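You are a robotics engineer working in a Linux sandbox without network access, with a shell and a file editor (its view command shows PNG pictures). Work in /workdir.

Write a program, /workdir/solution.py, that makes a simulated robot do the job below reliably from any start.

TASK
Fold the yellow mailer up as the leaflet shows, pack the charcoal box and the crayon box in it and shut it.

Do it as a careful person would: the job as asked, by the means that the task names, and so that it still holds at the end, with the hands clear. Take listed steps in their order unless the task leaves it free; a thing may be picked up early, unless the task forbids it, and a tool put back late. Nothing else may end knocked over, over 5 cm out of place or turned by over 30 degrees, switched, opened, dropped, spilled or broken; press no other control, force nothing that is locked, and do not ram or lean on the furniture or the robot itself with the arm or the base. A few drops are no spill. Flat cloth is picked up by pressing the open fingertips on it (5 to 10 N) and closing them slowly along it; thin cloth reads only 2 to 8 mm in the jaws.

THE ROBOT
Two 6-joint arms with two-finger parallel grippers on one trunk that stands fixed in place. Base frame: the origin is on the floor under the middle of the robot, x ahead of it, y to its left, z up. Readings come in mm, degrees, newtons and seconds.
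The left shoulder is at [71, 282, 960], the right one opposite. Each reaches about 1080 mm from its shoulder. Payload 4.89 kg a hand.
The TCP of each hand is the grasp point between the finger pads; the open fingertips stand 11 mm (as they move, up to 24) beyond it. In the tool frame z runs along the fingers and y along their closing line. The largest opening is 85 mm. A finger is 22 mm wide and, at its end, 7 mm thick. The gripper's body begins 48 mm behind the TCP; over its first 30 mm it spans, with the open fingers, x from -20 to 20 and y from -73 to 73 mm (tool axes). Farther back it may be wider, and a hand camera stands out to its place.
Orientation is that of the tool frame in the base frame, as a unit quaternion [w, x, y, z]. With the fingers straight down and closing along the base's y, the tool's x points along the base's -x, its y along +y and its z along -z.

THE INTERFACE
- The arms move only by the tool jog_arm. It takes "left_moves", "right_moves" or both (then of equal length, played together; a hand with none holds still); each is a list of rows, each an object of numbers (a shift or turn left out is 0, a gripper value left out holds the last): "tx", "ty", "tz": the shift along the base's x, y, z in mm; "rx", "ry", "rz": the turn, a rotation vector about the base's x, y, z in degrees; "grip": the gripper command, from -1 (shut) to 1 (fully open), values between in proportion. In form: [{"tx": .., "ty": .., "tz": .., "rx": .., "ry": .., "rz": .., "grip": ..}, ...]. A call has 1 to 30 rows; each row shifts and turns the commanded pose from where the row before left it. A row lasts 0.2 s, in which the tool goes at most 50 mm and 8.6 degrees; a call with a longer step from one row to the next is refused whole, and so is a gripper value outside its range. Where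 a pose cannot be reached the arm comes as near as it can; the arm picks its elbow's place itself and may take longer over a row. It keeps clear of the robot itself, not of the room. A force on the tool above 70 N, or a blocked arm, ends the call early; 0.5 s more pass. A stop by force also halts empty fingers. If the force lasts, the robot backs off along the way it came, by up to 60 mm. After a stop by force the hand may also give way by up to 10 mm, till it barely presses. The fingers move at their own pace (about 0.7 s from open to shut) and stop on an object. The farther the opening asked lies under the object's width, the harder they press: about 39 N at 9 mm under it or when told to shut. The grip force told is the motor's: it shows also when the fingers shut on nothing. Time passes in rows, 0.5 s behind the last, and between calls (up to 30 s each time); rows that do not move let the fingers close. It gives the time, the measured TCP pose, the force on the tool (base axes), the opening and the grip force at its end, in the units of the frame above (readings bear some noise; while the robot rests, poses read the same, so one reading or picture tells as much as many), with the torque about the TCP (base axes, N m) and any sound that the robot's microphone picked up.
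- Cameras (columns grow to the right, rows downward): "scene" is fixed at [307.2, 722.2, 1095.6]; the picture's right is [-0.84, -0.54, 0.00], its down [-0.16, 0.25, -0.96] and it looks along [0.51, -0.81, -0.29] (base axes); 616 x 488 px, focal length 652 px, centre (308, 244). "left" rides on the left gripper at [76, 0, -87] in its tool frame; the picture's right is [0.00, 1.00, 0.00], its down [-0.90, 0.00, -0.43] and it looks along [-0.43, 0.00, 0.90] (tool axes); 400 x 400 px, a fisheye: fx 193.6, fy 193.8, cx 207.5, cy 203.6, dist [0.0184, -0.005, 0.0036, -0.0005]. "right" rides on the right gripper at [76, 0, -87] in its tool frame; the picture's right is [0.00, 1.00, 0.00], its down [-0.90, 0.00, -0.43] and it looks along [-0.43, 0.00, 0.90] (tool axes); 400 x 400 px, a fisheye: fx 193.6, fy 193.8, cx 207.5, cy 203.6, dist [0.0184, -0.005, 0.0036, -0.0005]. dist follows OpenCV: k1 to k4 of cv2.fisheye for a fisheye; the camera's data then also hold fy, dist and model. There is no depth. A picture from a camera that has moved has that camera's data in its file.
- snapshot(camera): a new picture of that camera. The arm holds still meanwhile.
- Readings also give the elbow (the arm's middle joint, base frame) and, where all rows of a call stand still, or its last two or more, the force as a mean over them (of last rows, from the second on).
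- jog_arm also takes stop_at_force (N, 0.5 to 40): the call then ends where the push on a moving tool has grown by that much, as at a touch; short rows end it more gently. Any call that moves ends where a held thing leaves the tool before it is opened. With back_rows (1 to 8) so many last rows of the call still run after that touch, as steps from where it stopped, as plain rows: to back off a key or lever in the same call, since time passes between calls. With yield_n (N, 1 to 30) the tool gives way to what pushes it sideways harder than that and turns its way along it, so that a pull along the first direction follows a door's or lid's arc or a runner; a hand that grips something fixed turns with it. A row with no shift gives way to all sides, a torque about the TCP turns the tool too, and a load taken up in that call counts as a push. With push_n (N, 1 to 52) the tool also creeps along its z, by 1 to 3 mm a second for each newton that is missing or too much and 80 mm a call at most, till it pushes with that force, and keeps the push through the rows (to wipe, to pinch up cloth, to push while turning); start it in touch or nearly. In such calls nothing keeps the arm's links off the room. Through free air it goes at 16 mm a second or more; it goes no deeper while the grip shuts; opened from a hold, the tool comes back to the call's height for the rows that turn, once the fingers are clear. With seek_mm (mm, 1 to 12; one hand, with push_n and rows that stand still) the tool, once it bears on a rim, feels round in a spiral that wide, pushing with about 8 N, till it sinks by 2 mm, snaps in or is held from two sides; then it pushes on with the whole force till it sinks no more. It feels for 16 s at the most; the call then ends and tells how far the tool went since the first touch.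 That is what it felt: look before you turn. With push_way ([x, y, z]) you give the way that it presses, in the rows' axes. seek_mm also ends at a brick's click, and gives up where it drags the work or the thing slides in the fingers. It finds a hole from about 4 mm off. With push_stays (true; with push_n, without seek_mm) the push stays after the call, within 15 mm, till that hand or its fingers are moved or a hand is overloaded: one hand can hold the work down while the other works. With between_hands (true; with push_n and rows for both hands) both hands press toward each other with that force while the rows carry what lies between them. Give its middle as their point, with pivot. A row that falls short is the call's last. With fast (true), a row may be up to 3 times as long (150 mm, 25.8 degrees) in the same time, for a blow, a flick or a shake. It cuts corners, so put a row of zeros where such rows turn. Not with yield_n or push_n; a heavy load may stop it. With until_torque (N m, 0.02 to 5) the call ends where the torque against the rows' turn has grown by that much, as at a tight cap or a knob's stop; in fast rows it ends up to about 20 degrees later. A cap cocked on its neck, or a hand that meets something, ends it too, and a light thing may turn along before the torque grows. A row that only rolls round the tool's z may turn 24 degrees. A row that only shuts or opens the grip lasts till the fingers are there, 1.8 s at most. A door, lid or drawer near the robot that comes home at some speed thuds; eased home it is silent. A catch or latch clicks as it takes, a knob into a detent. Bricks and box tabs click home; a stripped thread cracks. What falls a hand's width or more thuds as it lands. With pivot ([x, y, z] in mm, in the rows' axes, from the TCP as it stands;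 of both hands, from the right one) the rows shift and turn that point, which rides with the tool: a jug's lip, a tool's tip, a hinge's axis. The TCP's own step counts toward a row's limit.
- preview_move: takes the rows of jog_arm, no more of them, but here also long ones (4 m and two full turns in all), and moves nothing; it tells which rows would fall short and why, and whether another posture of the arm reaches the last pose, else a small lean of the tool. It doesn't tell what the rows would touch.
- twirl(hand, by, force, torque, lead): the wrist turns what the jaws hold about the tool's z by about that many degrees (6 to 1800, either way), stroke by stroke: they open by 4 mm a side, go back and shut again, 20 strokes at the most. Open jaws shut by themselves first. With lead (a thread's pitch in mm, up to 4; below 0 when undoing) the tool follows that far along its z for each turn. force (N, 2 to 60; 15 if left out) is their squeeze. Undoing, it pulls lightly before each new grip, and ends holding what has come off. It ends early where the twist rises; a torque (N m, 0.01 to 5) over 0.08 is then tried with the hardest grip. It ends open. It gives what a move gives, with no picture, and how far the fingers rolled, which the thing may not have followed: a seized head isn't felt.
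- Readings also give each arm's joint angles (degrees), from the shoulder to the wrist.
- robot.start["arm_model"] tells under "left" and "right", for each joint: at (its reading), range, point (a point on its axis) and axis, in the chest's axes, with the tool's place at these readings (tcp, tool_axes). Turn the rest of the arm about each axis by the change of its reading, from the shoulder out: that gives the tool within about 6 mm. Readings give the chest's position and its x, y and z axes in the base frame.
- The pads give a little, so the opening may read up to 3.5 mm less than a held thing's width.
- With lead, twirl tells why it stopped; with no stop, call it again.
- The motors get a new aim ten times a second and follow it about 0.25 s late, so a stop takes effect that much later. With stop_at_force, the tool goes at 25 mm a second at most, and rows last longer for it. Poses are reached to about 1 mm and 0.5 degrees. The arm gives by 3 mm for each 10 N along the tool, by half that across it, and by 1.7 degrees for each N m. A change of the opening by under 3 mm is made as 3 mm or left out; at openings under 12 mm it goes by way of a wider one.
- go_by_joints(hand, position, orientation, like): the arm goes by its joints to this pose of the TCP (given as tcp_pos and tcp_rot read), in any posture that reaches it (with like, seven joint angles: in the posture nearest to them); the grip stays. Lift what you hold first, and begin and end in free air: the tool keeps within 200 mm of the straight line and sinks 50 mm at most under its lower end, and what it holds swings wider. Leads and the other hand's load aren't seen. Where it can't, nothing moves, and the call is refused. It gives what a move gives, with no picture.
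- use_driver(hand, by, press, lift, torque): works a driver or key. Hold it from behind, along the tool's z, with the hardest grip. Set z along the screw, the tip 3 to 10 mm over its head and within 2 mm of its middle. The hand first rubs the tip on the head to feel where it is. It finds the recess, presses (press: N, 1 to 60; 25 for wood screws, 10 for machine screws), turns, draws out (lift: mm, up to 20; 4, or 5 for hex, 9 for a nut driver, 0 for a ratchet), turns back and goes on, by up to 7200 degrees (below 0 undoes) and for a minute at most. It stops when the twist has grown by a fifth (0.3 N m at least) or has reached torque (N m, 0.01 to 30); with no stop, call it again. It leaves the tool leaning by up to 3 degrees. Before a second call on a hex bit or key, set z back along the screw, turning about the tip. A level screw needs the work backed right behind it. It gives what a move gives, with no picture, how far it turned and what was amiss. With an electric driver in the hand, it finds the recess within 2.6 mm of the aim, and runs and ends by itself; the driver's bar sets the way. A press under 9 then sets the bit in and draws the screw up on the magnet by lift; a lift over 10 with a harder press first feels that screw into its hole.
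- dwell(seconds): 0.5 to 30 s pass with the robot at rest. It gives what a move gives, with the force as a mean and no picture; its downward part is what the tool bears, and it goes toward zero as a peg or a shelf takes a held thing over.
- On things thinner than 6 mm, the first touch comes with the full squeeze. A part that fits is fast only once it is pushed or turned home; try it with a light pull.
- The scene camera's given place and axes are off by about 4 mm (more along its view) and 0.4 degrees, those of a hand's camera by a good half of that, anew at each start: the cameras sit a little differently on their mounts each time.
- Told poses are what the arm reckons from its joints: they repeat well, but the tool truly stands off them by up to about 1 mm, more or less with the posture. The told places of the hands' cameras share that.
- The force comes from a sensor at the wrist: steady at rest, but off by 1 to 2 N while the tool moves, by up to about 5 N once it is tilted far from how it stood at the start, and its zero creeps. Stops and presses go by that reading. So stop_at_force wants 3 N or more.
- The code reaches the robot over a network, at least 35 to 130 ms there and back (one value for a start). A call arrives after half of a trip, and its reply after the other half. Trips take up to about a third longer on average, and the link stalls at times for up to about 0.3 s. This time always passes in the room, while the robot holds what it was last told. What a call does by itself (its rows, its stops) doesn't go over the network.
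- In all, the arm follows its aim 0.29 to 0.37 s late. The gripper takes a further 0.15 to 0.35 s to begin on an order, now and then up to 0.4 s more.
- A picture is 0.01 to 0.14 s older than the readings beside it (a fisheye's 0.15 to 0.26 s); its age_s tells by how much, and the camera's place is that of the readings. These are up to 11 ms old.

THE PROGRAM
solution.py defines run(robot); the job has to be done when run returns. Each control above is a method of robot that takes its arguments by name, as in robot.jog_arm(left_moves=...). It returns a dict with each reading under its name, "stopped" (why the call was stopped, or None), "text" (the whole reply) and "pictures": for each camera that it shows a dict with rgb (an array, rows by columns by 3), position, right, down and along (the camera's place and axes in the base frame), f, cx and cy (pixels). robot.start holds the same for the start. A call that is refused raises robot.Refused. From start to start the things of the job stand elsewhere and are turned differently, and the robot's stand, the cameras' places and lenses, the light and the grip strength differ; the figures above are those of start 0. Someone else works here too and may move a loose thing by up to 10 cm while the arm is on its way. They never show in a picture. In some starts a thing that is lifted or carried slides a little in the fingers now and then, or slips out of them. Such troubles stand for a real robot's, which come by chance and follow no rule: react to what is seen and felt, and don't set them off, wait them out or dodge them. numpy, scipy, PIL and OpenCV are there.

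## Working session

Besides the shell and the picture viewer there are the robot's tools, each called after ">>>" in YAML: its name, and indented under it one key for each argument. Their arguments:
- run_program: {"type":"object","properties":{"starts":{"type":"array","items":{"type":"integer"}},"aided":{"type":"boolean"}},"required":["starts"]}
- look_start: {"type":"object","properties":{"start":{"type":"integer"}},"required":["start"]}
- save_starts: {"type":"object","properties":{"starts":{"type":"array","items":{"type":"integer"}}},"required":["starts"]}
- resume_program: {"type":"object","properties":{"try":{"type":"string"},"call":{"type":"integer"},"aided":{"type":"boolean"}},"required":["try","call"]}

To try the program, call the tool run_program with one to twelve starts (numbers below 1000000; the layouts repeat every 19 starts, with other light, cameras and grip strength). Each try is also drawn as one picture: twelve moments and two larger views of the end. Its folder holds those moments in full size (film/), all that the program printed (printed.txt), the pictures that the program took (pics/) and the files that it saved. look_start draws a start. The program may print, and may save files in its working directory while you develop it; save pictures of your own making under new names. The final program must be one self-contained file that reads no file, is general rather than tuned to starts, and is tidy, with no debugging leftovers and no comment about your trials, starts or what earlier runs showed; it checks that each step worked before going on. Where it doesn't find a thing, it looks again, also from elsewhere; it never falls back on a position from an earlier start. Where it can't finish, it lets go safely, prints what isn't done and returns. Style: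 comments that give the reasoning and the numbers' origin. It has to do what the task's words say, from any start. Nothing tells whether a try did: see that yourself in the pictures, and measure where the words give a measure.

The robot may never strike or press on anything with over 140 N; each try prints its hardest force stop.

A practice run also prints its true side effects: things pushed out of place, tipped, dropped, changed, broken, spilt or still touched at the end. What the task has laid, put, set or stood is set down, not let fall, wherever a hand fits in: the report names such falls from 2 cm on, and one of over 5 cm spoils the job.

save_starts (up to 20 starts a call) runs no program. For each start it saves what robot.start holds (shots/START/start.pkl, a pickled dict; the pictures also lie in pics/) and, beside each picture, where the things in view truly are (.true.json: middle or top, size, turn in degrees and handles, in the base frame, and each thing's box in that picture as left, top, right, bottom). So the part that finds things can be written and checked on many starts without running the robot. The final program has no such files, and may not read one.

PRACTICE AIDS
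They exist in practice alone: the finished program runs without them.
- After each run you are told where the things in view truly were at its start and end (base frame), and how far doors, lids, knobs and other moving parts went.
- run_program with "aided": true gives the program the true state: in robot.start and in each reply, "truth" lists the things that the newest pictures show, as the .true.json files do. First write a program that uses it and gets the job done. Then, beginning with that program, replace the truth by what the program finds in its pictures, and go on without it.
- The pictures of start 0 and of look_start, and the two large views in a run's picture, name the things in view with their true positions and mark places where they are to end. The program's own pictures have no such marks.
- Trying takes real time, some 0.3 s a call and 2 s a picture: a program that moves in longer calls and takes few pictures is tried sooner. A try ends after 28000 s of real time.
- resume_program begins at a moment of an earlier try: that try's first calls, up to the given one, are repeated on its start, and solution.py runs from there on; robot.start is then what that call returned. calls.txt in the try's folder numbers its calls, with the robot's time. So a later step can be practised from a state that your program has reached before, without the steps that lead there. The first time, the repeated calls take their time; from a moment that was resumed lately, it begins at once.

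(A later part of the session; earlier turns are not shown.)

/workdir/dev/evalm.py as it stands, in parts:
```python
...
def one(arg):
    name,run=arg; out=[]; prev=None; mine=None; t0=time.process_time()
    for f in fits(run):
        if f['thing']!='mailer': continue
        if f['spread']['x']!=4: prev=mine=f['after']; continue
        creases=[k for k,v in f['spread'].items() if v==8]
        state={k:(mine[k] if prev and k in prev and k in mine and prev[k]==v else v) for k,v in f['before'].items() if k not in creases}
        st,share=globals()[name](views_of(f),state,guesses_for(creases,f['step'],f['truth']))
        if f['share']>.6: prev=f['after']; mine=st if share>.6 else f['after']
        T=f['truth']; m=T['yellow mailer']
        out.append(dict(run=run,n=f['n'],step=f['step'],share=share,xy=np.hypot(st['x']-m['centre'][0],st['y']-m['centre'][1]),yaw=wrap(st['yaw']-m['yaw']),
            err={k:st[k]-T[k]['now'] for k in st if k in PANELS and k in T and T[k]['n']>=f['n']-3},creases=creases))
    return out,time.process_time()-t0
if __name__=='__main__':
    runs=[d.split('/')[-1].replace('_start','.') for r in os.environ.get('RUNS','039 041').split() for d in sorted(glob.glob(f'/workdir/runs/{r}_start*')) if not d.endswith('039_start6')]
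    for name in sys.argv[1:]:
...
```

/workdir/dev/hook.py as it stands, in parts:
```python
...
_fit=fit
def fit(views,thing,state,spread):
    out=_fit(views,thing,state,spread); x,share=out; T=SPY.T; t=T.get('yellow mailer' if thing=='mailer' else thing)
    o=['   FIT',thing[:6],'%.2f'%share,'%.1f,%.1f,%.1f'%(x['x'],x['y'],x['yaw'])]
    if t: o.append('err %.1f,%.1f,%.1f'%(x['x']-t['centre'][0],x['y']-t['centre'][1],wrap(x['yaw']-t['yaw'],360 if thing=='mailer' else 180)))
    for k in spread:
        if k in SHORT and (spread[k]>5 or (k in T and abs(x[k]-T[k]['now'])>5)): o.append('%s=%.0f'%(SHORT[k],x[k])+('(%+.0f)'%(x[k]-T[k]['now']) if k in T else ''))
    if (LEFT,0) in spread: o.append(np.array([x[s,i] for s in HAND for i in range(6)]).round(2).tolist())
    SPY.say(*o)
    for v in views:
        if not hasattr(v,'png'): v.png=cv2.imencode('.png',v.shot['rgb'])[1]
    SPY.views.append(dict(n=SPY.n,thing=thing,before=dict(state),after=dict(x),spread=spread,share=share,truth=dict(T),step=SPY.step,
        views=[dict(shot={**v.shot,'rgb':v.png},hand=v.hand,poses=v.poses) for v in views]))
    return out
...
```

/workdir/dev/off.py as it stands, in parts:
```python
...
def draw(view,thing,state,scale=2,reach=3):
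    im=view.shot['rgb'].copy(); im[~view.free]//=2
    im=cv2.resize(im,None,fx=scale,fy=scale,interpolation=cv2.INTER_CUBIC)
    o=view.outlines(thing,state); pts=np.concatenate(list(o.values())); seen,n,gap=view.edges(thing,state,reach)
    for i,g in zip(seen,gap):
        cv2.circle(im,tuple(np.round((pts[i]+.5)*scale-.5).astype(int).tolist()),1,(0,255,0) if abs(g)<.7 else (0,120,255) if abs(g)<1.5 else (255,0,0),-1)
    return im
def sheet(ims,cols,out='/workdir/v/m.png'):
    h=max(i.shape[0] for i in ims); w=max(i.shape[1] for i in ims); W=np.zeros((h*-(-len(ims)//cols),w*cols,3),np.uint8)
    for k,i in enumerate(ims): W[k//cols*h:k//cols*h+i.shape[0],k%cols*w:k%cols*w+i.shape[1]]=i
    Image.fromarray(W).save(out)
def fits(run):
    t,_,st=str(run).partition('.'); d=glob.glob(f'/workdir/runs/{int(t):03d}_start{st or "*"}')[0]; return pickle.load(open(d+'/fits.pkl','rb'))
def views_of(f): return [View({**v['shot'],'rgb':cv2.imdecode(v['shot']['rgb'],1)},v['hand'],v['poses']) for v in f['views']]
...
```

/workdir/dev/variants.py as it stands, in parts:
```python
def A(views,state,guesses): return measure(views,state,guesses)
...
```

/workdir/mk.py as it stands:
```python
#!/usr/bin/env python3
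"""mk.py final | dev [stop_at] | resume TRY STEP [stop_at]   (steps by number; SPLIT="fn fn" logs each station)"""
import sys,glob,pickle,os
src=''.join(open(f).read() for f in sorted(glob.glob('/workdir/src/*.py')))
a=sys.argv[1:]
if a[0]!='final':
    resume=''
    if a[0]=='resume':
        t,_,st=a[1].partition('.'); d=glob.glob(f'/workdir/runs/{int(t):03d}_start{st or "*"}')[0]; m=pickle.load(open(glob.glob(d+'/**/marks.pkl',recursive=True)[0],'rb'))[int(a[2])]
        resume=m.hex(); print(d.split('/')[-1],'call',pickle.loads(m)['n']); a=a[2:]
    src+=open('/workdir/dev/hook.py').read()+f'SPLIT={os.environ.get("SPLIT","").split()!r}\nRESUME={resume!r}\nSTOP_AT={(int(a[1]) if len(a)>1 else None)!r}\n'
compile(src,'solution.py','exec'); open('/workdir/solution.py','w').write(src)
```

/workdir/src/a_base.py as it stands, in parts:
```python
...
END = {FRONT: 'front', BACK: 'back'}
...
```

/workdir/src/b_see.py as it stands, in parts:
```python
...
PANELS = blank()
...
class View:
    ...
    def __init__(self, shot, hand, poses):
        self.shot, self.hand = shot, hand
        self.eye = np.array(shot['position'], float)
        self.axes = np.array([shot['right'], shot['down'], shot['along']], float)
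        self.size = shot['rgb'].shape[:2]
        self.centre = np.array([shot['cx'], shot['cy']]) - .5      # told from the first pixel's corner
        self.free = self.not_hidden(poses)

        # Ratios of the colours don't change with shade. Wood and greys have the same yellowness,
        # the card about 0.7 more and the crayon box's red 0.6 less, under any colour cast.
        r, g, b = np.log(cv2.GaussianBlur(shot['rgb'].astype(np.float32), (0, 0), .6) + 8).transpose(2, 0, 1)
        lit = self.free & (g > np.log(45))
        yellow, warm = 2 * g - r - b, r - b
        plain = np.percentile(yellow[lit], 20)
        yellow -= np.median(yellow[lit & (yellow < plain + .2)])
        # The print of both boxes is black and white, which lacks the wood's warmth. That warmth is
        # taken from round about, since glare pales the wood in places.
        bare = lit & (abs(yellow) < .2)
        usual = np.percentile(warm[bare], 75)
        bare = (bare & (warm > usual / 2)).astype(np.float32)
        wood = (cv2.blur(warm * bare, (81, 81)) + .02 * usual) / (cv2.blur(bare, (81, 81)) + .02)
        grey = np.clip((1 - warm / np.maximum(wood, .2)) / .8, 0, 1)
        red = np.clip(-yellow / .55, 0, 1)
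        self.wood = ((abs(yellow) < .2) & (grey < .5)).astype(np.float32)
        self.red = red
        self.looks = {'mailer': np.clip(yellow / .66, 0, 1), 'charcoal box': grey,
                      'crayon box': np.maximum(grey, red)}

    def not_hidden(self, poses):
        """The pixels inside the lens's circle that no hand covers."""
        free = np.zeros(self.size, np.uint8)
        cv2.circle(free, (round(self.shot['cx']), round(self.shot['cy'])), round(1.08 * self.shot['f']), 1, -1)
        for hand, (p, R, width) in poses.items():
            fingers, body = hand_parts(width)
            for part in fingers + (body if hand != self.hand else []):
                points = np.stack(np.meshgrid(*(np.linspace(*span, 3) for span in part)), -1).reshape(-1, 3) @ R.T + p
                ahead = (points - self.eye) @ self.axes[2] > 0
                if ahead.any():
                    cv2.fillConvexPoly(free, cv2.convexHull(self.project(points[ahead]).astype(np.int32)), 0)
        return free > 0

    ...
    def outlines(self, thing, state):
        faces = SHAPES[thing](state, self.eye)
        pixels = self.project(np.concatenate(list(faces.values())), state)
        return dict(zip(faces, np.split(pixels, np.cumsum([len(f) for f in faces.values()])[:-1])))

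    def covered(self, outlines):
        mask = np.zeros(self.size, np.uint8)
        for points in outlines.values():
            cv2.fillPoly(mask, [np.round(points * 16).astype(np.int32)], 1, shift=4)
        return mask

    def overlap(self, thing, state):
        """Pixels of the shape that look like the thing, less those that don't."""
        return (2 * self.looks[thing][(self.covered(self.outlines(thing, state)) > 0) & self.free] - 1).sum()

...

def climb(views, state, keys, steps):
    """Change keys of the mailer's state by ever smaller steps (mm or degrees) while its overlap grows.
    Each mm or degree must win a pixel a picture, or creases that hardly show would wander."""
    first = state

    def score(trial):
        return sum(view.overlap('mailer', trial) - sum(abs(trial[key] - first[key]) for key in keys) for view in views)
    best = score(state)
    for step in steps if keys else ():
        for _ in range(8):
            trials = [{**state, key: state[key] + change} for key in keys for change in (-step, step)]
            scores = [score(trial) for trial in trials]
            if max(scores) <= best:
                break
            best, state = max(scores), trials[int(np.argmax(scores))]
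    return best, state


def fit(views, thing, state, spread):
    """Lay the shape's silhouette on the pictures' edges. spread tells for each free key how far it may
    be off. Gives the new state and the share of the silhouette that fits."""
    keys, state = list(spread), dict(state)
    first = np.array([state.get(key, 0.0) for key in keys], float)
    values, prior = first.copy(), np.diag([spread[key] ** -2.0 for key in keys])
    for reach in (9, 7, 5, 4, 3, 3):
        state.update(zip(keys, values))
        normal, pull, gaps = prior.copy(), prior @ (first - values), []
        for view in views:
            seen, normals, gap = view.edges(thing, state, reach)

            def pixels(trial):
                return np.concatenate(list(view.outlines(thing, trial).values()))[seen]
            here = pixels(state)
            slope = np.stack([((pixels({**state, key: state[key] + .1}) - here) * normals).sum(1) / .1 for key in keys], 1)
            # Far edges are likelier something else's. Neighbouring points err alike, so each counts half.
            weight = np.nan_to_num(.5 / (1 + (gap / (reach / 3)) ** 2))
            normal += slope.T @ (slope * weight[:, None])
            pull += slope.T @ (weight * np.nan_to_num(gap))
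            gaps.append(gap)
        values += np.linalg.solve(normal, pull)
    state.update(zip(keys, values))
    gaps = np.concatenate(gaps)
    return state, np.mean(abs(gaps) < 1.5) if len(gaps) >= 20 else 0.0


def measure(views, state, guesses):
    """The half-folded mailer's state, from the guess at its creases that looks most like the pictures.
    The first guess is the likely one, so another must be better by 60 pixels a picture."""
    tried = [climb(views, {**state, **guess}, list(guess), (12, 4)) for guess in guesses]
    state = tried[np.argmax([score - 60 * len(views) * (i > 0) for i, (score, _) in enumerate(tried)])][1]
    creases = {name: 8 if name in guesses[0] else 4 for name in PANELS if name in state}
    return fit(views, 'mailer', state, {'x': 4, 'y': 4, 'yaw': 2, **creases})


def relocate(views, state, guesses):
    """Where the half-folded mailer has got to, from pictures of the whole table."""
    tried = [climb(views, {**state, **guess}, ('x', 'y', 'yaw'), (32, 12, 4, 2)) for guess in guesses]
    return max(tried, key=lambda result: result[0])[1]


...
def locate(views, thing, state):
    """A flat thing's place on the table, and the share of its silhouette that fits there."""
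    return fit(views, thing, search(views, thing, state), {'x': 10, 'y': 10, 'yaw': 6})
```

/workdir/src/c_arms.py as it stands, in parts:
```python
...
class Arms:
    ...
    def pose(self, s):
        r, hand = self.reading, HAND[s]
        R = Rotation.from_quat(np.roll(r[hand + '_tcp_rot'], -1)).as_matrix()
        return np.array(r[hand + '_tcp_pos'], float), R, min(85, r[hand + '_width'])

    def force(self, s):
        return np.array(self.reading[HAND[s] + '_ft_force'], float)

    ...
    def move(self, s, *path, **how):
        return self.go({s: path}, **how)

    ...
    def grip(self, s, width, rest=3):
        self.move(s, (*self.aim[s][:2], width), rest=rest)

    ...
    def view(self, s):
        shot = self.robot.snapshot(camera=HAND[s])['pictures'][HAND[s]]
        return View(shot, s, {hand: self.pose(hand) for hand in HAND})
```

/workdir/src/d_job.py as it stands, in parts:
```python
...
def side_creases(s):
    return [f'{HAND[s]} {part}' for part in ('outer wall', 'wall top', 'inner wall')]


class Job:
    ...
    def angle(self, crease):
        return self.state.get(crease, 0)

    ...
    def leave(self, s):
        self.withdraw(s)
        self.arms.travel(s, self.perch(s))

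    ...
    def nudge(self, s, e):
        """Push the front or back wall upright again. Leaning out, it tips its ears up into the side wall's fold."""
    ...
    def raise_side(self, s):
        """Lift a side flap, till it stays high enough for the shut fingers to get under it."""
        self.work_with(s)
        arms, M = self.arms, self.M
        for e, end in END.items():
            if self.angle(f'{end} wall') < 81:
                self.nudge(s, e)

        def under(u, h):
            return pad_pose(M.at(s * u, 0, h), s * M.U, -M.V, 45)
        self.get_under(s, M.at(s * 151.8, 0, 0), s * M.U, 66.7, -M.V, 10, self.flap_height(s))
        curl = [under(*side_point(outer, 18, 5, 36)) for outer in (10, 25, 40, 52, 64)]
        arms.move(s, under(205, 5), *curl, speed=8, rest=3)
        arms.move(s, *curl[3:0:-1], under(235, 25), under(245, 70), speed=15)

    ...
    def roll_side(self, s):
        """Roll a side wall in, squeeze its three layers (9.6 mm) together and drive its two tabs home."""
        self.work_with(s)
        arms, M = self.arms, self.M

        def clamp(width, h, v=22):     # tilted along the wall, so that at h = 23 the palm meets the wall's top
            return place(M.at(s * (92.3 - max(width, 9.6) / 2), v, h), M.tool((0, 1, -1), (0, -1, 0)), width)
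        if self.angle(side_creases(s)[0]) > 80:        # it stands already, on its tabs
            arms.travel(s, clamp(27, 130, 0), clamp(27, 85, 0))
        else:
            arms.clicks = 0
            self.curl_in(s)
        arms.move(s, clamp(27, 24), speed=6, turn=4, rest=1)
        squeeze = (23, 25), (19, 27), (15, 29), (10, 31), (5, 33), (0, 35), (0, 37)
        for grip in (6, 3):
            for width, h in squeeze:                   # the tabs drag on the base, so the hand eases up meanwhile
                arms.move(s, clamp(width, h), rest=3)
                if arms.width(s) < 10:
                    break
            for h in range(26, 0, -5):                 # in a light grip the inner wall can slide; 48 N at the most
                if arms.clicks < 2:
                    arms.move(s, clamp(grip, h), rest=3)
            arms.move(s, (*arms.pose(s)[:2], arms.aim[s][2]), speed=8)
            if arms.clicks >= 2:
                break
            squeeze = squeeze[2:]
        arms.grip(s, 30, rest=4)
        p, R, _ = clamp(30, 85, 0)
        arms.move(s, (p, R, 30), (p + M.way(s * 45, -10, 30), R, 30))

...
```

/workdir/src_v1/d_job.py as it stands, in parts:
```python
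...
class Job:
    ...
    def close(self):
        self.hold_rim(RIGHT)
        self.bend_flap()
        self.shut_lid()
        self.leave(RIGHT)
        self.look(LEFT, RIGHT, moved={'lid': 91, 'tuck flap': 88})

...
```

View /workdir/v/m.png

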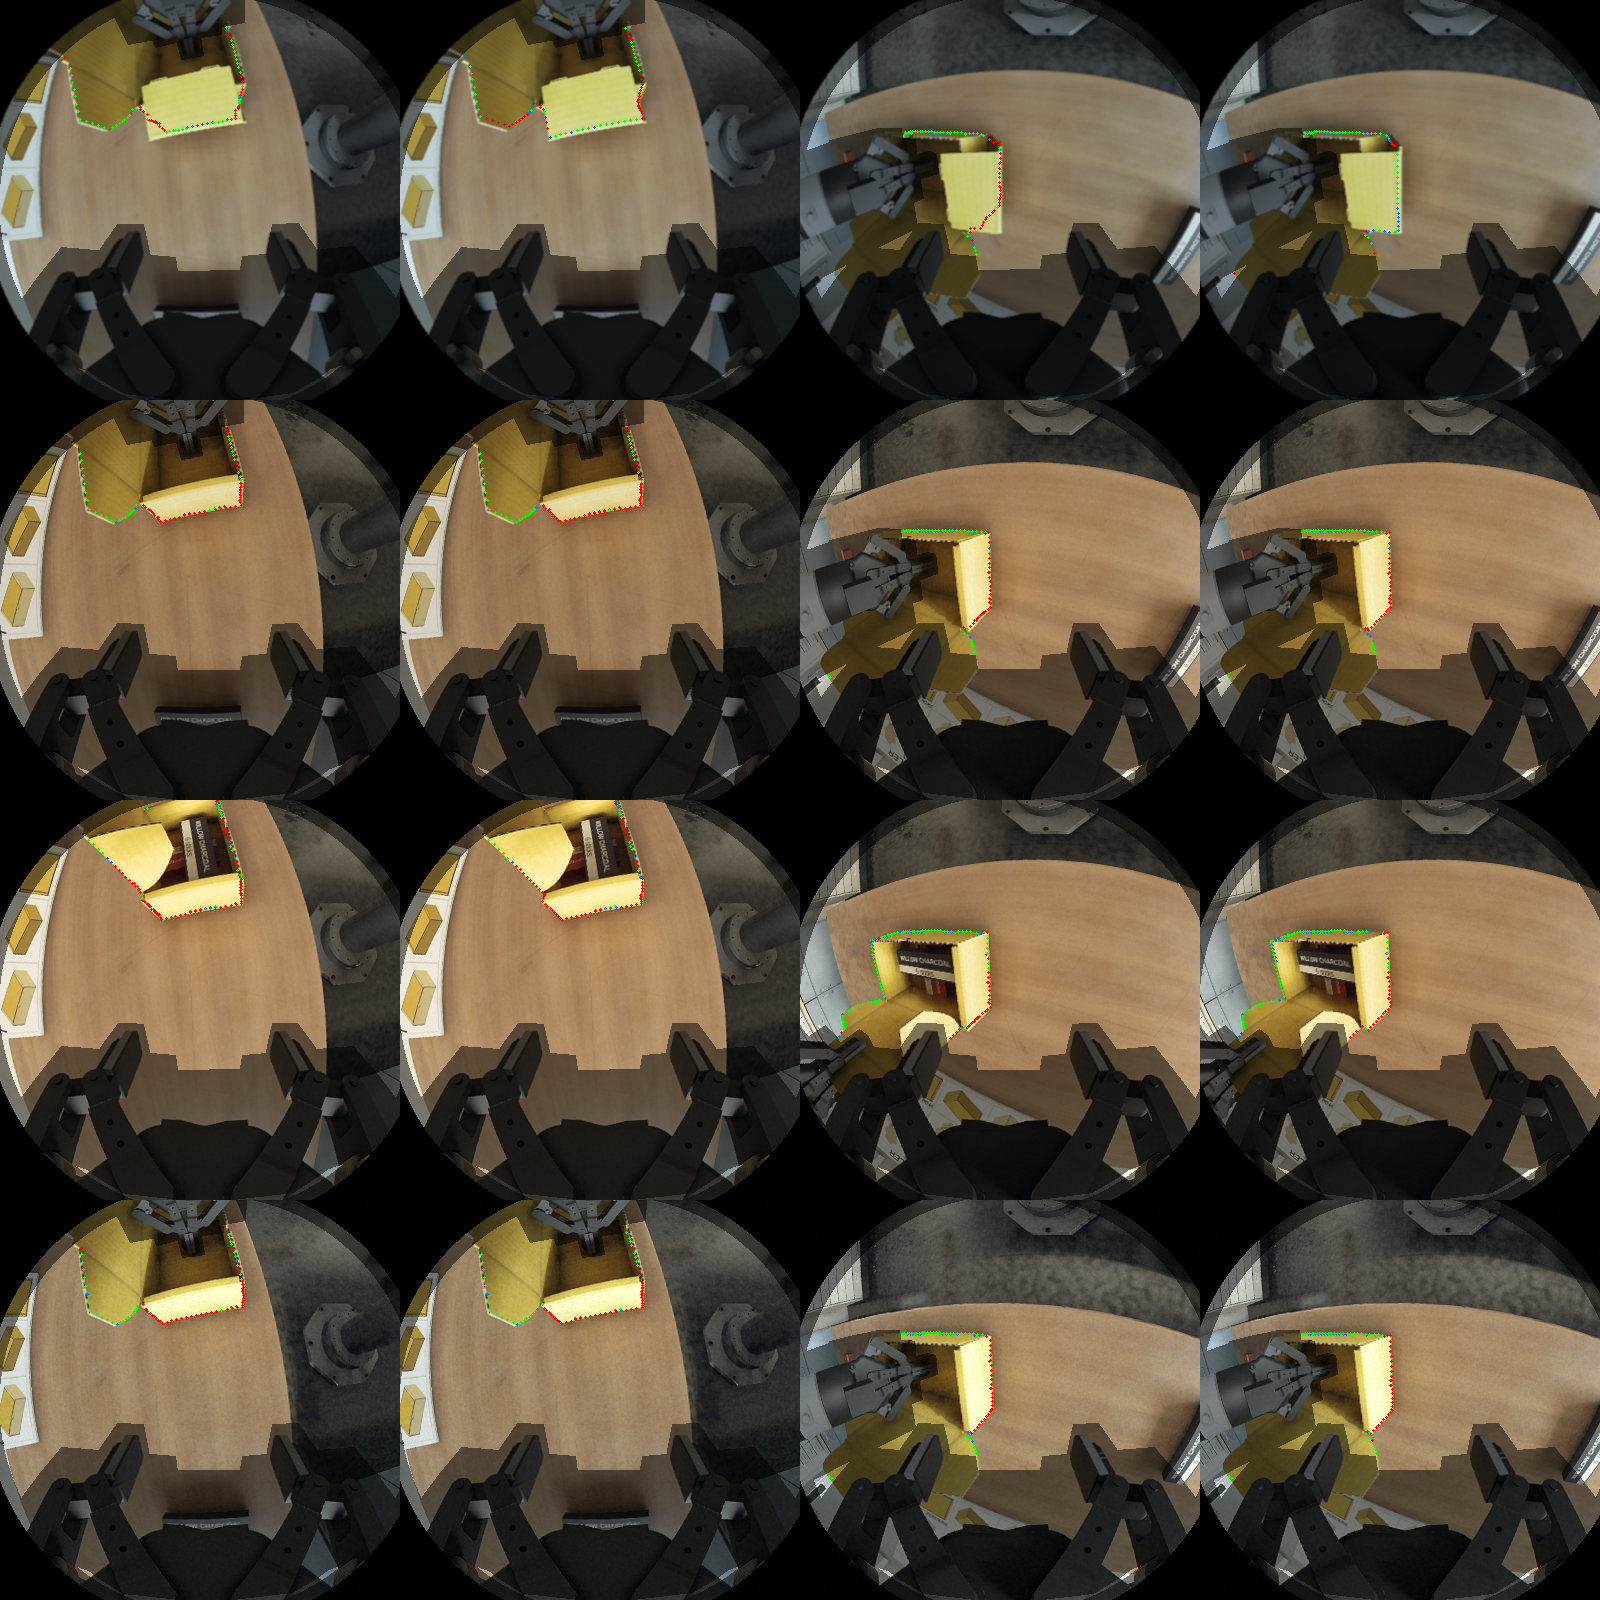

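```bash
cd /workdir && cat > /tmp/a.py <<'E'
import sys; sys.argv=['x']
exec(open('/workdir/dev/evalm.py').read().split("if __name__")[0])
runs=[d.split('/')[-1].replace('_start','.') for r in ('039','041') for d in sorted(glob.glob(f'/workdir/runs/{r}_start*'))]
bins=[60,100,140,170,190,205,215,225,235,245,256]
print('       ',bins)
for run in runs:
    C=[];W=[]
    for f in fits(run):
        if f['thing']!='mailer' or f['spread']['x']!=4 or f['step'] not in (6,7,8,9,10) : continue
        T=f['truth']; true={**f['after'],**{k:T[k]['now'] for k in f['after'] if k in PANELS and k in T and T[k]['n']>=f['n']-3}}
        for v in views_of(f):
            rgb=cv2.GaussianBlur(v.shot['rgb'].astype(np.float32),(0,0),.6)
            r,g,b=np.log(rgb+8).transpose(2,0,1); y=2*g-r-b; lit=v.free&(g>np.log(45)); y-=np.median(y[lit&(y<np.percentile(y[lit],20)+.2)])
            m=v.covered(v.outlines('mailer',true)); ins=(cv2.erode(m,np.ones((9,9),np.uint8))>0)&v.free
            out=(cv2.dilate(m,np.ones((61,61),np.uint8))>0)&(cv2.dilate(m,np.ones((15,15),np.uint8))==0)&v.free
            C.append(np.c_[rgb[ins],y[ins]]); W.append(np.c_[rgb[out],y[out]])
    C=np.concatenate(C);W=np.concatenate(W)
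    def row(A,q): return ' '.join(('%5.2f'%np.percentile(A[k,3],q) if k.sum()>150 else '    -') for k in [(A[:,1]>=a)&(A[:,1]<b) for a,b in zip(bins,bins[1:])])
    print('%-7s'%run,row(C,50),'|',row(W,80), C[C[:,1]>=np.percentile(C[:,1],99),:3].mean(0).round())
E
python3 /tmp/a.py
```

```text
        [60, 100, 140, 170, 190, 205, 215, 225, 235, 245, 256]
039.2    0.49  0.53  0.53  0.51  0.49  0.47  0.47  0.35  0.18  0.15 |  0.02  0.03  0.03 -0.01 -0.02 -0.02 -0.02 -0.02 -0.02 -0.02 [254. 254. 211.]
039.3    0.47  0.52  0.54  0.52  0.58  0.54  0.52     -     -     - |  0.02  0.02 -0.00 -0.01 -0.01 -0.03 -0.04 -0.04     -     - [243. 218. 105.]
039.4    0.48  0.53  0.54  0.51  0.51  0.34  0.32  0.26  0.28  0.31 |  0.02  0.02  0.01 -0.01 -0.02 -0.03 -0.03 -0.03 -0.03 -0.04 [254. 241. 162.]
039.5    0.47  0.51  0.54  0.53  0.50  0.42  0.48  0.42  0.38  0.39 |  0.02  0.02  0.01  0.01 -0.02 -0.02 -0.02 -0.03 -0.02     - [255. 241. 139.]
039.6    0.47  0.53  0.54  0.52  0.51  0.43  0.36  0.35     -     - |  0.02  0.02 -0.00 -0.02 -0.01 -0.03 -0.03 -0.03 -0.03 -0.03 [254. 229. 136.]
039.8    0.50  0.52  0.54  0.52  0.55  0.53  0.51  0.51  0.50     - |  0.02  0.02  0.56 -0.01 -0.01 -0.01 -0.01     -     -     - [254. 232. 118.]
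041.0    0.52  0.54  0.52  0.37  0.49  0.51     -     -     -     - |  0.02  0.03  0.00 -0.02 -0.01 -0.01 -0.01 -0.01 -0.00  0.00 [220. 204. 108.]
041.1    0.50  0.53  0.54  0.57  0.55  0.47     -     -     -     - |  0.02  0.02 -0.00 -0.00 -0.01 -0.01 -0.01 -0.01 -0.01     - [236. 202.  99.]
041.10   0.46  0.52  0.55  0.56  0.65  0.64     -     -     -     - |  0.02  0.02  0.02  0.48     -     -     -     -     -     - [247. 208.  87.]
041.11   0.47  0.52  0.53  0.53  0.50  0.48  0.47  0.49  0.44  0.24 |  0.02  0.02  0.03  0.04 -0.02 -0.03 -0.04 -0.04 -0.04 -0.03 [255. 255. 185.]
041.12   0.48  0.52  0.52  0.49  0.47  0.43  0.40  0.39  0.17  0.12 |  0.02  0.02  0.03 -0.01 -0.02 -0.03 -0.03 -0.03 -0.03 -0.02 [230. 243. 198.]
041.13   0.49  0.53  0.54  0.53  0.52  0.43  0.39  0.39  0.33     - |  0.02  0.02 -0.00 -0.01 -0.01 -0.02 -0.02 -0.01 -0.02 -0.01 [255. 240. 152.]
041.15   0.47  0.52  0.53  0.50  0.49  0.34  0.20  0.16  0.13     - |  0.03  0.03  0.03 -0.02 -0.03 -0.03 -0.03 -0.04 -0.04 -0.04 [249. 237. 177.]
041.16   0.47  0.53  0.54  0.53  0.52  0.51  0.40  0.27  0.32  0.30 |  0.02  0.02  0.01 -0.01 -0.01 -0.02 -0.02 -0.02 -0.03 -0.03 [254. 252. 174.]
041.17   0.52  0.54  0.55  0.51  0.51  0.48  0.46  0.41  0.38     - |  0.02  0.02  0.03 -0.01 -0.03 -0.03 -0.02 -0.02 -0.01  0.01 [254. 237. 142.]
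041.18   0.49  0.53  0.54  0.53  0.62  0.61  0.60     -     -     - |  0.02  0.02  0.02 -0.01 -0.02 -0.03 -0.01 -0.03 -0.03 -0.02 [244. 208.  91.]
041.7    0.51  0.54  0.54  0.53  0.62  0.58     -     -     -     - |  0.02  0.02 -0.00 -0.00  0.00     -     -     -     -     - [233. 201.  88.]
041.9    0.54  0.53  0.54  0.52  0.51  0.50  0.44  0.42  0.36  0.36 |  0.02  0.02  0.02 -0.02 -0.01 -0.01 -0.01     -     -     - [254. 251. 162.]
```

```bash
cd /workdir && python3 - <<'E'
p='src/b_see.py'; s=open(p).read()
s=s.replace("""        self.red = red
        self.looks = {'mailer': np.clip(yellow / .66, 0, 1), 'charcoal box': grey,
                      'crayon box': np.maximum(grey, red)}
""","""        self.red = red
        # Card that faces the light is overexposed and keeps only a quarter of its yellowness.
        card = np.interp(cv2.dilate(g, np.ones((5, 5), np.uint8)), np.log((200, 240)), (.66, .2))
        self.looks = {'mailer': np.clip(yellow / card, 0, 1).astype(np.float32), 'charcoal box': grey,
                      'crayon box': np.maximum(grey, red)}
""")
open(p,'w').write(s)
E
time python3 dev/evalm.py D 2>&1 | cut -c1-170 | head -70
```

```text
== D 266 cpu/look 0.4 share min 0.63 p10 0.81 xy mean 1.62 max 4.0 yaw max 1.8
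   039.5 172 6 0.78 3.7 {}
   039.5 350 16 0.75 4.0 {}
   041.12 262 8 0.63 2.8 {}
   041.9 148 6 0.81 4.0 {}
real	1m22.441s
user	1m58.952s
sys	0m1.180s
```

```bash
cd /workdir && python3 - <<'E'
p='src/b_see.py'; s=open(p).read()
old=s[s.index("def climb("):s.index("def fit(")]
new='''def climb(views, state, keys, steps, cost=0):
    """Change keys of the mailer's state by ever smaller steps (mm or degrees) while its overlap grows.
    A change must win cost pixels a picture for each square of it."""
    first = state

    def score(trial):
        change = sum((trial[key] - first[key]) ** 2 for key in keys)
        return sum(view.overlap('mailer', trial) - cost * change for view in views)
    best = score(state)
    for step in steps if keys else ():
        for _ in range(8):
            trials = [{**state, key: state[key] + change} for key in keys for change in (-step, step)]
            scores = [score(trial) for trial in trials]
            if max(scores) <= best:
                break
            best, state = max(scores), trials[int(np.argmax(scores))]
    return best, state


'''
s=s.replace(old,new)
old=s[s.index("def measure("):s.index("def relocate(")]
new='''def measure(views, state, guesses):
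    """The half-folded mailer's state, from the guess at its creases that looks most like the pictures.
    Its place is fitted first, or the creases would bend to make up for a shift; and they are held to
    their guess by 30 pixels at 10 degrees, since some hardly show. The first guess is the likely one,
    so another must be better by 60 pixels a picture."""
    shift = {'x': 4, 'y': 4, 'yaw': 2}
    tried = [climb(views, fit(views, 'mailer', {**state, **guess}, shift)[0], list(guess), (12, 4), .3) for guess in guesses]
    state = tried[np.argmax([score - 60 * len(views) * (i > 0) for i, (score, _) in enumerate(tried)])][1]
    return fit(views, 'mailer', state, {**shift, **{name: 8 if name in guesses[0] else 4 for name in PANELS if name in state}})


'''
s=s.replace(old,new); open(p,'w').write(s)
# the hook logs only the last fit of a measure
p='dev/hook.py'; s=open(p).read()
s=s.replace("    out=_fit(views,thing,state,spread); x,share=out;","    if sys._getframe(1).f_code.co_name=='<listcomp>' or (sys._getframe(1).f_code.co_name=='measure' and len(spread)==3): return _fit(views,thing,state,spread)\n    out=_fit(views,thing,state,spread); x,share=out;")
open(p,'w').write(s)
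E
cat > /tmp/a.py <<'E'
import sys; sys.argv=['x']
exec(open('/workdir/dev/evalm.py').read().split("if __name__")[0])
runs=[d.split('/')[-1].replace('_start','.') for r in ('039','041') for d in sorted(glob.glob(f'/workdir/runs/{r}_start*'))]
def one(run):
    o=[]
    for f in fits(run):
        if f['thing']!='mailer' or f['spread']['x']==4: continue
        vs=views_of(f); m=f['truth']['yellow mailer']
        st,sh=locate(vs,'mailer',f['before']) if len(f['spread'])==3 else fit(vs,'mailer',f['before'],f['spread'])
        e=lambda st:np.hypot(st['x']-m['centre'][0],st['y']-m['centre'][1])
        o.append((len(f['spread']),f['share'],sh,e(f['after']),e(st)))
    return o
with Pool() as p: R=np.array([x for o in p.map(one,runs) for x in o])
for k in (3,15):
    A=R[R[:,0]==k]; print(k,len(A),'mean',A.mean(0)[1:].round(2).tolist(),'min',A.min(0)[1:].round(2).tolist(),'max',A.max(0)[1:].round(2).tolist())
E
python3 /tmp/a.py; python3 dev/evalm.py A | cut -c1-170; python3 -V
```

```text
3 95 mean [0.85, 0.85, 2.12, 2.04] min [0.73, 0.48, 0.19, 0.19] max [0.98, 0.98, 4.75, 4.22]
15 18 mean [0.85, 0.86, 0.82, 0.81] min [0.81, 0.81, 0.23, 0.29] max [0.88, 0.88, 2.14, 2.11]
== A 266 cpu/look 0.5 share min 0.63 p10 0.81 xy mean 1.62 max 4.0 yaw max 1.8
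   039.5 172 6 0.78 3.7 {}
   039.5 350 16 0.75 4.0 {}
   041.12 262 8 0.63 2.8 {}
   041.9 148 6 0.81 4.0 {}
Python 3.13.15
```

```bash
cd /workdir && cat > /tmp/a.py <<'E'
import sys; sys.argv=['x']
exec(open('/workdir/dev/evalm.py').read().split("if __name__")[0])
runs=[d.split('/')[-1].replace('_start','.') for r in ('039','041') for d in sorted(glob.glob(f'/workdir/runs/{r}_start*'))]
def one(run):
    o=[]
    for f in fits(run):
        if f['thing']!='mailer' or len(f['spread'])!=3: continue
        vs=views_of(f)
        st,sh=fit(vs,'mailer',f['before'],f['spread'])
        o.append((sh-f['share'],sh,run,f['n']))
    return o
with Pool() as p: R=sorted(x for o in p.map(one,runs) for x in o)
print(R[:6]); ims=[]
for _,_,run,n in R[:3]:
    f=[f for f in fits(run) if f['n']==n and f['thing']=='mailer'][0]
    for v in views_of(f): ims+=[draw(v,'mailer',f['after'],1),(np.stack([v.looks['mailer']]*3,-1)*255).astype(np.uint8)]
sheet(ims,4)
E
python3 /tmp/a.py
```

```text
[(np.float64(-0.29179477506366125), np.float64(0.4826086956521739), '041.11', 40), (np.float64(-0.10102859135285913), np.float64(0.6458333333333334), '041.11', 32), (np.float64(-0.04844652836980201), np.float64(0.7145969498910676), '041.11', 42), (np.float64(-0.020361074164652493), np.float64(0.8271334792122538), '041.18', 48), (np.float64(-0.017094017094017144), np.float64(0.8205128205128205), '041.18', 40), (np.float64(-0.01202382928171486), np.float64(0.7473903966597077), '041.11', 4)]
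```

View /workdir/v/m.png

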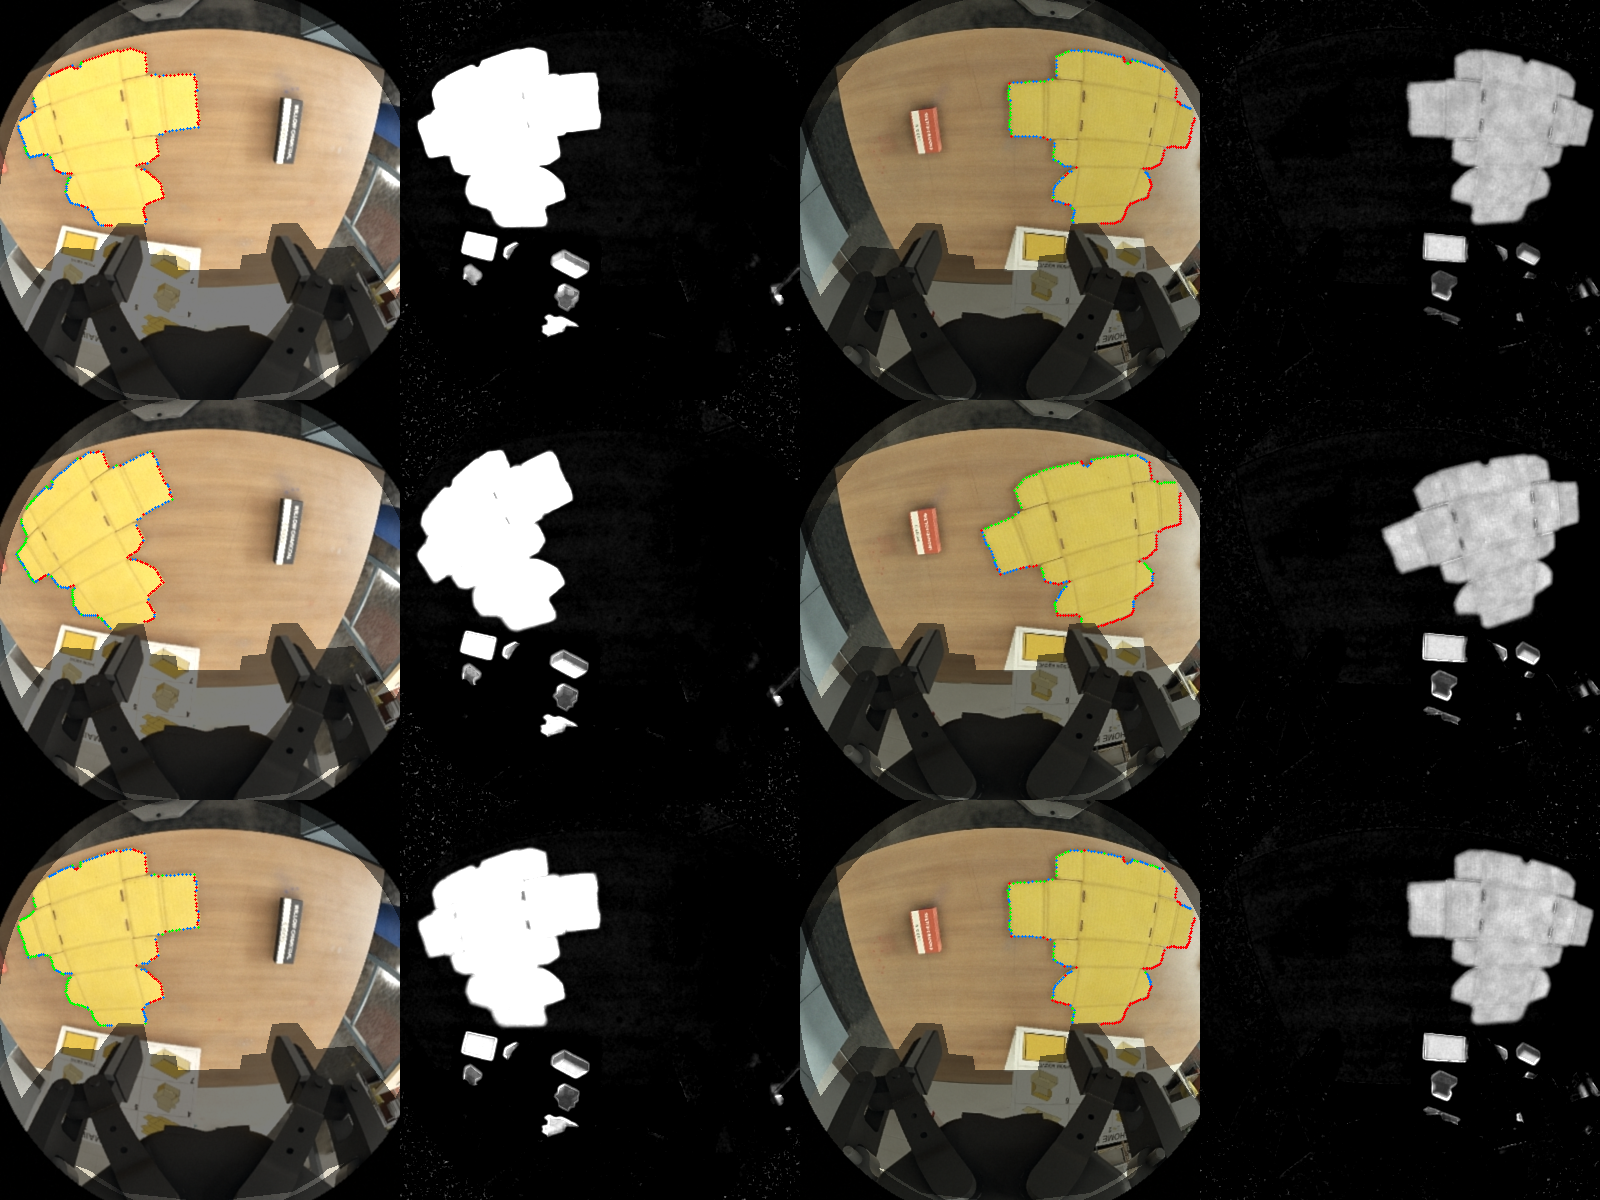

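```bash
cd /workdir && python3 - <<'E'
p='src/b_see.py'; s=open(p).read()
old=s[s.index("        # Card that faces the light"):s.index("    def not_hidden")]
new='''        # Card that faces the light may be overexposed, down to a quarter of its yellowness. Its edge
        # then lies at half of what it has there.
        brightest, yellowest = (cv2.dilate(image, np.ones((7, 7), np.uint8)) for image in (g, yellow))
        card = np.maximum(np.interp(brightest, np.log((200, 240)), (.66, .2)), np.minimum(yellowest, .66))
        self.looks = {'mailer': np.clip(yellow / card, 0, 1).astype(np.float32), 'charcoal box': grey,
                      'crayon box': np.maximum(grey, red)}

'''
s=s.replace(old,new); open(p,'w').write(s)
E
python3 /tmp/a.py; python3 dev/evalm.py A | cut -c1-170
```

```text
[(np.float64(-0.02489434512678579), np.float64(0.8254310344827587), '039.6', 48), (np.float64(-0.020361074164652493), np.float64(0.8271334792122538), '041.18', 48), (np.float64(-0.017094017094017144), np.float64(0.8205128205128205), '041.18', 40), (np.float64(-0.014054886837839509), np.float64(0.7603485838779956), '041.11', 40), (np.float64(-0.009354350768250974), np.float64(0.8459915611814346), '041.18', 32), (np.float64(-0.005760781265013448), np.float64(0.7536534446764092), '041.11', 4)]
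== A 266 cpu/look 0.4 share min 0.65 p10 0.81 xy mean 1.64 max 3.6 yaw max 1.6
   039.5 172 6 0.78 3.6 {}
   039.5 350 16 0.81 3.6 {}
   041.12 262 8 0.65 2.7 {}
   041.13 148 6 0.81 3.5 {}
   041.9 148 6 0.77 3.6 {}
```

```bash
cd /workdir && python3 - <<'E'
p='src/d_job.py'; s=open(p).read()
old=s[s.index("        squeeze = (23, 25), (19, 27)"):s.index("        arms.grip(s, 30, rest=4)\n        p, R, _ = clamp(30, 85, 0)")]
new='''        # The tabs drag on the base, so the hand eases up while the jaws close.
        for width, h in (23, 25), (19, 27), (15, 29), (10, 31), (5, 33), (0, 35), (0, 37):
            arms.move(s, clamp(width, h), rest=3)
            if arms.width(s) < 10:
                break
        if not press():
            # Ears that are tipped up jam under the wall's top. Once the other hand has pushed their
            # walls upright, the clamp keeps them down.
            self.leave(-s)
            for e in END:
                self.nudge(-s, e)
            press()
'''
s=s.replace(old,new)
s=s.replace('''        if self.angle(side_creases(s)[0]) > 80:        # it stands already, on its tabs
''','''
        def press():                   # in steps of 10 N, short of the robot's stop; a light grip lets the layers slide
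            for h in range(26, -15, -5):
                if arms.clicks < 2 and arms.force(s)[2] < 48:
                    arms.move(s, clamp(7, h), rest=3)
            arms.move(s, (*arms.pose(s)[:2], 7), speed=8, rest=2)
            return arms.clicks >= 2
        if self.angle(side_creases(s)[0]) > 80:        # it stands already, on its tabs
''')
s=s.replace("if self.angle(f'{end} wall') < 81:","if self.angle(f'{end} wall') < 85:")
open(p,'w').write(s)
E
./mk.py resume 41.10 8 9
```

```text
041_start10 call 172
```

>>> resume_program:
  try: "041_start10"
  call: 172
  aided: true

```text
start 10: the program ran to its end; ended at 561 s after 78 calls; force stops 1, the hardest at 131 N; side effects: kit box on the floor; picture: runs/042_start10/film.png
truly, at the start (base frame, mm): yellow mailer middle [772.0, -80.0, 741.0], turned -11.0 degrees; charcoal box middle [688.0, 325.0, 748.0], turned 42.0 degrees; yellow mailer inside top [773.0, -76.0, 743.0], turned -11.0 degrees; crayon box middle [755.0, -303.0, 748.0], turned 160.0 degrees; yellow mailer left lid wing middle [705.0, 105.0, 741.0], turned to 0.0 degrees (shut 90.0, open 0.0); yellow mailer tuck flap middle [821.0, 162.0, 741.0], turned to -0.0 degrees (shut 90.0, open 0.0); yellow mailer left front ear middle [647.0, -139.0, 741.0], turned to -0.0 degrees (shut 90.0, open 0.0); yellow mailer front wall middle [755.0, -162.0, 741.0], turned to 0.0 degrees (shut 90.0, open 0.0); yellow mailer lid middle [805.0, 84.0, 741.0], turned to -0.0 degrees (shut 90.0, open 0.0); yellow mailer left back ear middle [679.0, 24.0, 741.0], turned to 0.0 degrees (shut 90.0, open 0.0); yellow mailer right front ear middle [865.0, -183.0, 741.0], turned to -0.0 degrees (shut 90.0, open 0.0); yellow mailer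 left outer wall middle [653.0, -56.0, 741.0], turned to -0.0 degrees (shut 90.0, open 0.0); yellow mailer left wall top middle [620.0, -49.0, 741.0], turned to 0.0 degrees (shut 90.0, open 0.0); yellow mailer back wall middle [789.0, 3.0, 741.0], turned to -0.0 degrees (shut 90.0, open 0.0); yellow mailer left inner wall middle [587.0, -43.0, 741.0], turned to 0.0 degrees (shut 90.0, open 0.0); yellow mailer right lid wing middle [905.0, 64.0, 741.0], turned to 0.0 degrees (shut 90.0, open 0.0)
truly, at the end (base frame, mm): charcoal box middle [690.0, 380.0, 748.0], turned 0.0 degrees; yellow mailer inside top [306.0, -81.0, 88.0], turned -23.0 degrees; crayon box middle [691.0, -380.0, 748.0], turned 180.0 degrees
truly, parts that move: yellow mailer left lid wing turns from 90 (shut) to 0 (open) degrees: 0 at the start, 0 to 0.1 on the way, 0.1 at the end; yellow mailer tuck flap turns from 90 (shut) to 0 (open) degrees: -0 at the start, -0 to 0.1 on the way, 0.1 at the end; yellow mailer left front ear turns from 90 (shut) to 0 (open) degrees: -0 at the start, -6.8 to 128.8 on the way, 79.4 at the end; yellow mailer front wall turns from 90 (shut) to 0 (open) degrees: 0 at the start, 0 to 138.1 on the way, 81.3 at the end; yellow mailer lid turns from 90 (shut) to 0 (open) degrees: -0 at the start, -4.4 to 3.3 on the way, -0.3 at the end; yellow mailer left back ear turns from 90 (shut) to 0 (open) degrees: 0 at the start, -0.7 to 156.5 on the way, 85.9 at the end; yellow mailer right front ear turns from 90 (shut) to 0 (open) degrees: -0 at the start, -6.8 to 142.1 on the way, 81.8 at the end; yellow mailer left outer wall turns from 90 (shut) to 0 (open) degrees: -0 at the start, -0 to 92.5 on the way, 50.5 at the end
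While trying to roll in the left wall: the right hand fell 151 mm short
While trying to roll in the left wall: stopped in row 23 (right hand): the force on the tool passed its limit at 131 N (the readings are from after the stop); the commanded pose is now the measured one
Stopped, as the mailer does not look as it should. Not done: roll in the left wall, raise the right side, roll in the right wall, pack the crayon box, pack the charcoal box, fold in the left wing, fold in the right wing, shut the lid
calls 250 real 247s step 8 again {8: 2}
```

```bash
cd /workdir && sed -E 's/ w0.0\/[0-9]+N//g; s/ (ch|cr)=[-0-9,t]+//g' runs/042_start10/log.txt | grep -v 'snap $' | cut -c1-200 | head -75
```

```text
===== 8 roll in the left wall 172
173 curl_in L r5,0,26 @=653,-8,-84 B=81 F=74 Lbe=91 Lfe=73 Li=17 Lo=27 Lt=1 Lw=0 Rbe=87 Rfe=82 Ro=0 Rt=0 lid=0
174 curl_in L r6,1,26 F=73 Lfe=82 Li=23 Lo=71 Lt=6
175 curl_in L r6,1,26 Lbe=99 Lfe=95 Li=26 Lo=92 Lt=9
176 curl_in L w20.1/2N l0,-2,8 r6,1,26 Lbe=106 Lfe=98 Li=36 Lt=15
177 curl_in L w24.5/2N l1,-2,8 r5,1,26 Lbe=92 Lfe=94 Li=40 Lo=91 Lt=38
178 curl_in L w25.5/4N l-1,-2,10 r6,1,25 Lbe=91 Lo=90 Lt=58
179 curl_in L w20.4/6N l0,-3,12 r5,1,25 F=74 Lfe=92 Li=79 Lo=89 Lt=56
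180 curl_in L w35.4/6N r6,1,26 Lfe=89 Li=107 Lt=44 Ltab=56,13.0
181 roll_side L w30.3/9N l-4,-7,14 r4,3,25 @=655,-7,-85 F=75 Lbe=94 Lfe=93 Li=112 Lo=91 Lt=41 Ltab=57,11.7
182 roll_side L w27.5/11N l-3,-6,11 r4,3,25 Lbe=91 Lfe=91 Li=114 Lo=90 Lt=42 Ltab=61,10.3
183 roll_side L w24.5/14N l-1,-3,7 r4,2,25 F=76 Lbe=90 Lfe=89 Li=115 Lt=44 Ltab=64,8.8
184 roll_side L w20.7/14N l1,-3,1 r4,2,26 Li=116 Lt=48 Ltab=68,7.2
185 roll_side L w15.0/13N l2,-2,-3 r3,2,25 F=77 Lfe=90 Li=123 Lt=49 Ltab=76,5.0
186 roll_side L w11.6/15N l-3,-2,-7 r3,2,26 F=78 Li=122 Lt=54 Ltab=81,4.1
187 roll_side L w9.5/22N l-4,-2,-8 r2,2,26 @=655,-7,-85,t1 Lt=56 Ltab=84,3.7 Ro=1
188 roll_side L w11.6/11N l-5,-4,6 r1,4,24 @=655,-7,-85 F=79 Li=121 Lt=55 Ltab=81,4.0
189 roll_side L w10.9/10N l-6,-4,14 r2,4,24 F=80 Lt=56 Ltab=82,3.8
190 roll_side L w10.9/9N l-7,-3,19 r2,4,24 Ltab=82,3.7
191 roll_side L w10.5/9N l-8,-3,28 r2,4,24 Li=120 Lt=58 Ltab=83,3.5
192 roll_side L w9.9/9N l-9,-3,36 r2,4,24 F=81 Li=119 Lt=60 Ltab=84,3.3
193 roll_side L w9.9/9N l-10,-5,47 r1,5,24 Li=114 Lt=65 Ltab=84,2.8
194 roll_side L w9.9/9N l-8,-4,56 r1,5,24 @=655,-7,-86 B=82 F=82 Li=110 Lt=69 Ltab=84,2.4
195 roll_side L w9.9/8N l-5,-4,3 r2,2,25 Li=112 Lt=68 Ltab=84,2.5
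196 withdraw R l-2,0,6 @=656,-8,-86 Ltab=85,2.6 Ro=0
197 withdraw R l-1,0,6 @=657,-8,-85 Rw=4
198 leave R l-2,0,6 r-2,1,-3 Ri=0
199 nudge R l-1,-1,7 r-2,0,-4 
200 nudge R l-2,1,6 r-1,-1,-4 @=659,-8,-84 F=85 Ltab=85,2.5
201 nudge R l0,1,7 r-2,0,-4 @=658,-9,-84 Ltab=85,2.6 tuck=0
202 nudge R l0,-1,7 r-3,-1,-4  TEXT right hand out of reach, approached as far as the arm can: row 9 (row 9: joint 3 at its end (1 is at the shoul
--- SETBACK the right hand fell 151 mm short
203 withdraw L l-1,-1,5 r-2,0,-4 B=81 Li=101 Lt=60 Ltab=65,6.4
204 withdraw L r-3,0,-4 @=636,-6,-83 B=80 F=81 Lbe=86 Lfe=79 Li=73 Lo=50 Lt=38 Rw=3
205 withdraw R r-3,-1,-4  TEXT right hand out of reach, approached as far as the arm can: row 1 (row 1: joint 3 at its end (1 is at the shoul
206 view_from L r-3,0,-4 Ri=1 Rt=1
208 view_from L r-3,0,-4 
   FIT mailer 0.83 636.8,-6.2,277.2 err 0.8,-0.2,0.2 Lfe=87(+8) Lo=49(-1) Lt=35(-3) Li=71(-2) Rfe=88(+6)
--- AGAIN roll in the left wall
210 hold R r0,0,3 @=306,-83,-23,t87 HEARD thud STOP stopped in row 23 (right hand): the force on the tool passed its limit at 131 N (the readi TEXT stopped in row 23 (right hand): the force on the too
--- SETBACK stopped in row 23 (right hand): the force on the tool passed its limit at 131 N (the readings are from after the stop); the commanded pose is now the measured one
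211 withdraw L 
212 withdraw R 
213 view_from L 
215 view_from L 
   FIT mailer 0.00 636.8,-6.2,277.2 err 330.8,76.8,-59.8 Lfe=87(+8) Lo=94(+43) Lt=82(+44) Li=97(+24) Rfe=88(+6)
217 withdraw L 
218 withdraw R 
219 survey L 
220 survey R 
223 view_from L 
225 view_from L 
227 view_from R 
229 view_from R r-1,1,-3 
   FIT mailer 0.00 403.2,57.7,266.8 err 97.2,140.7,-70.2 Lfe=87(+8) Lo=102(+51) Lt=82(+44) Li=97(+24) Rfe=88(+6)
231 withdraw L r-1,1,-3 
232 withdraw R r-1,1,-3 
233 survey L 
234 survey R 
237 view_from L 
239 view_from L 
241 view_from R 
243 view_from R r-1,1,-3 
   FIT mailer 0.01 367.7,57.6,264.1 err 61.7,140.6,-72.9 Lfe=87(+8) Lo=102(+51) Lt=82(+44) Li=97(+24) Rfe=88(+6)
245 withdraw L 
246 withdraw R r-1,1,-3 
247 survey L 
248 survey R 
```

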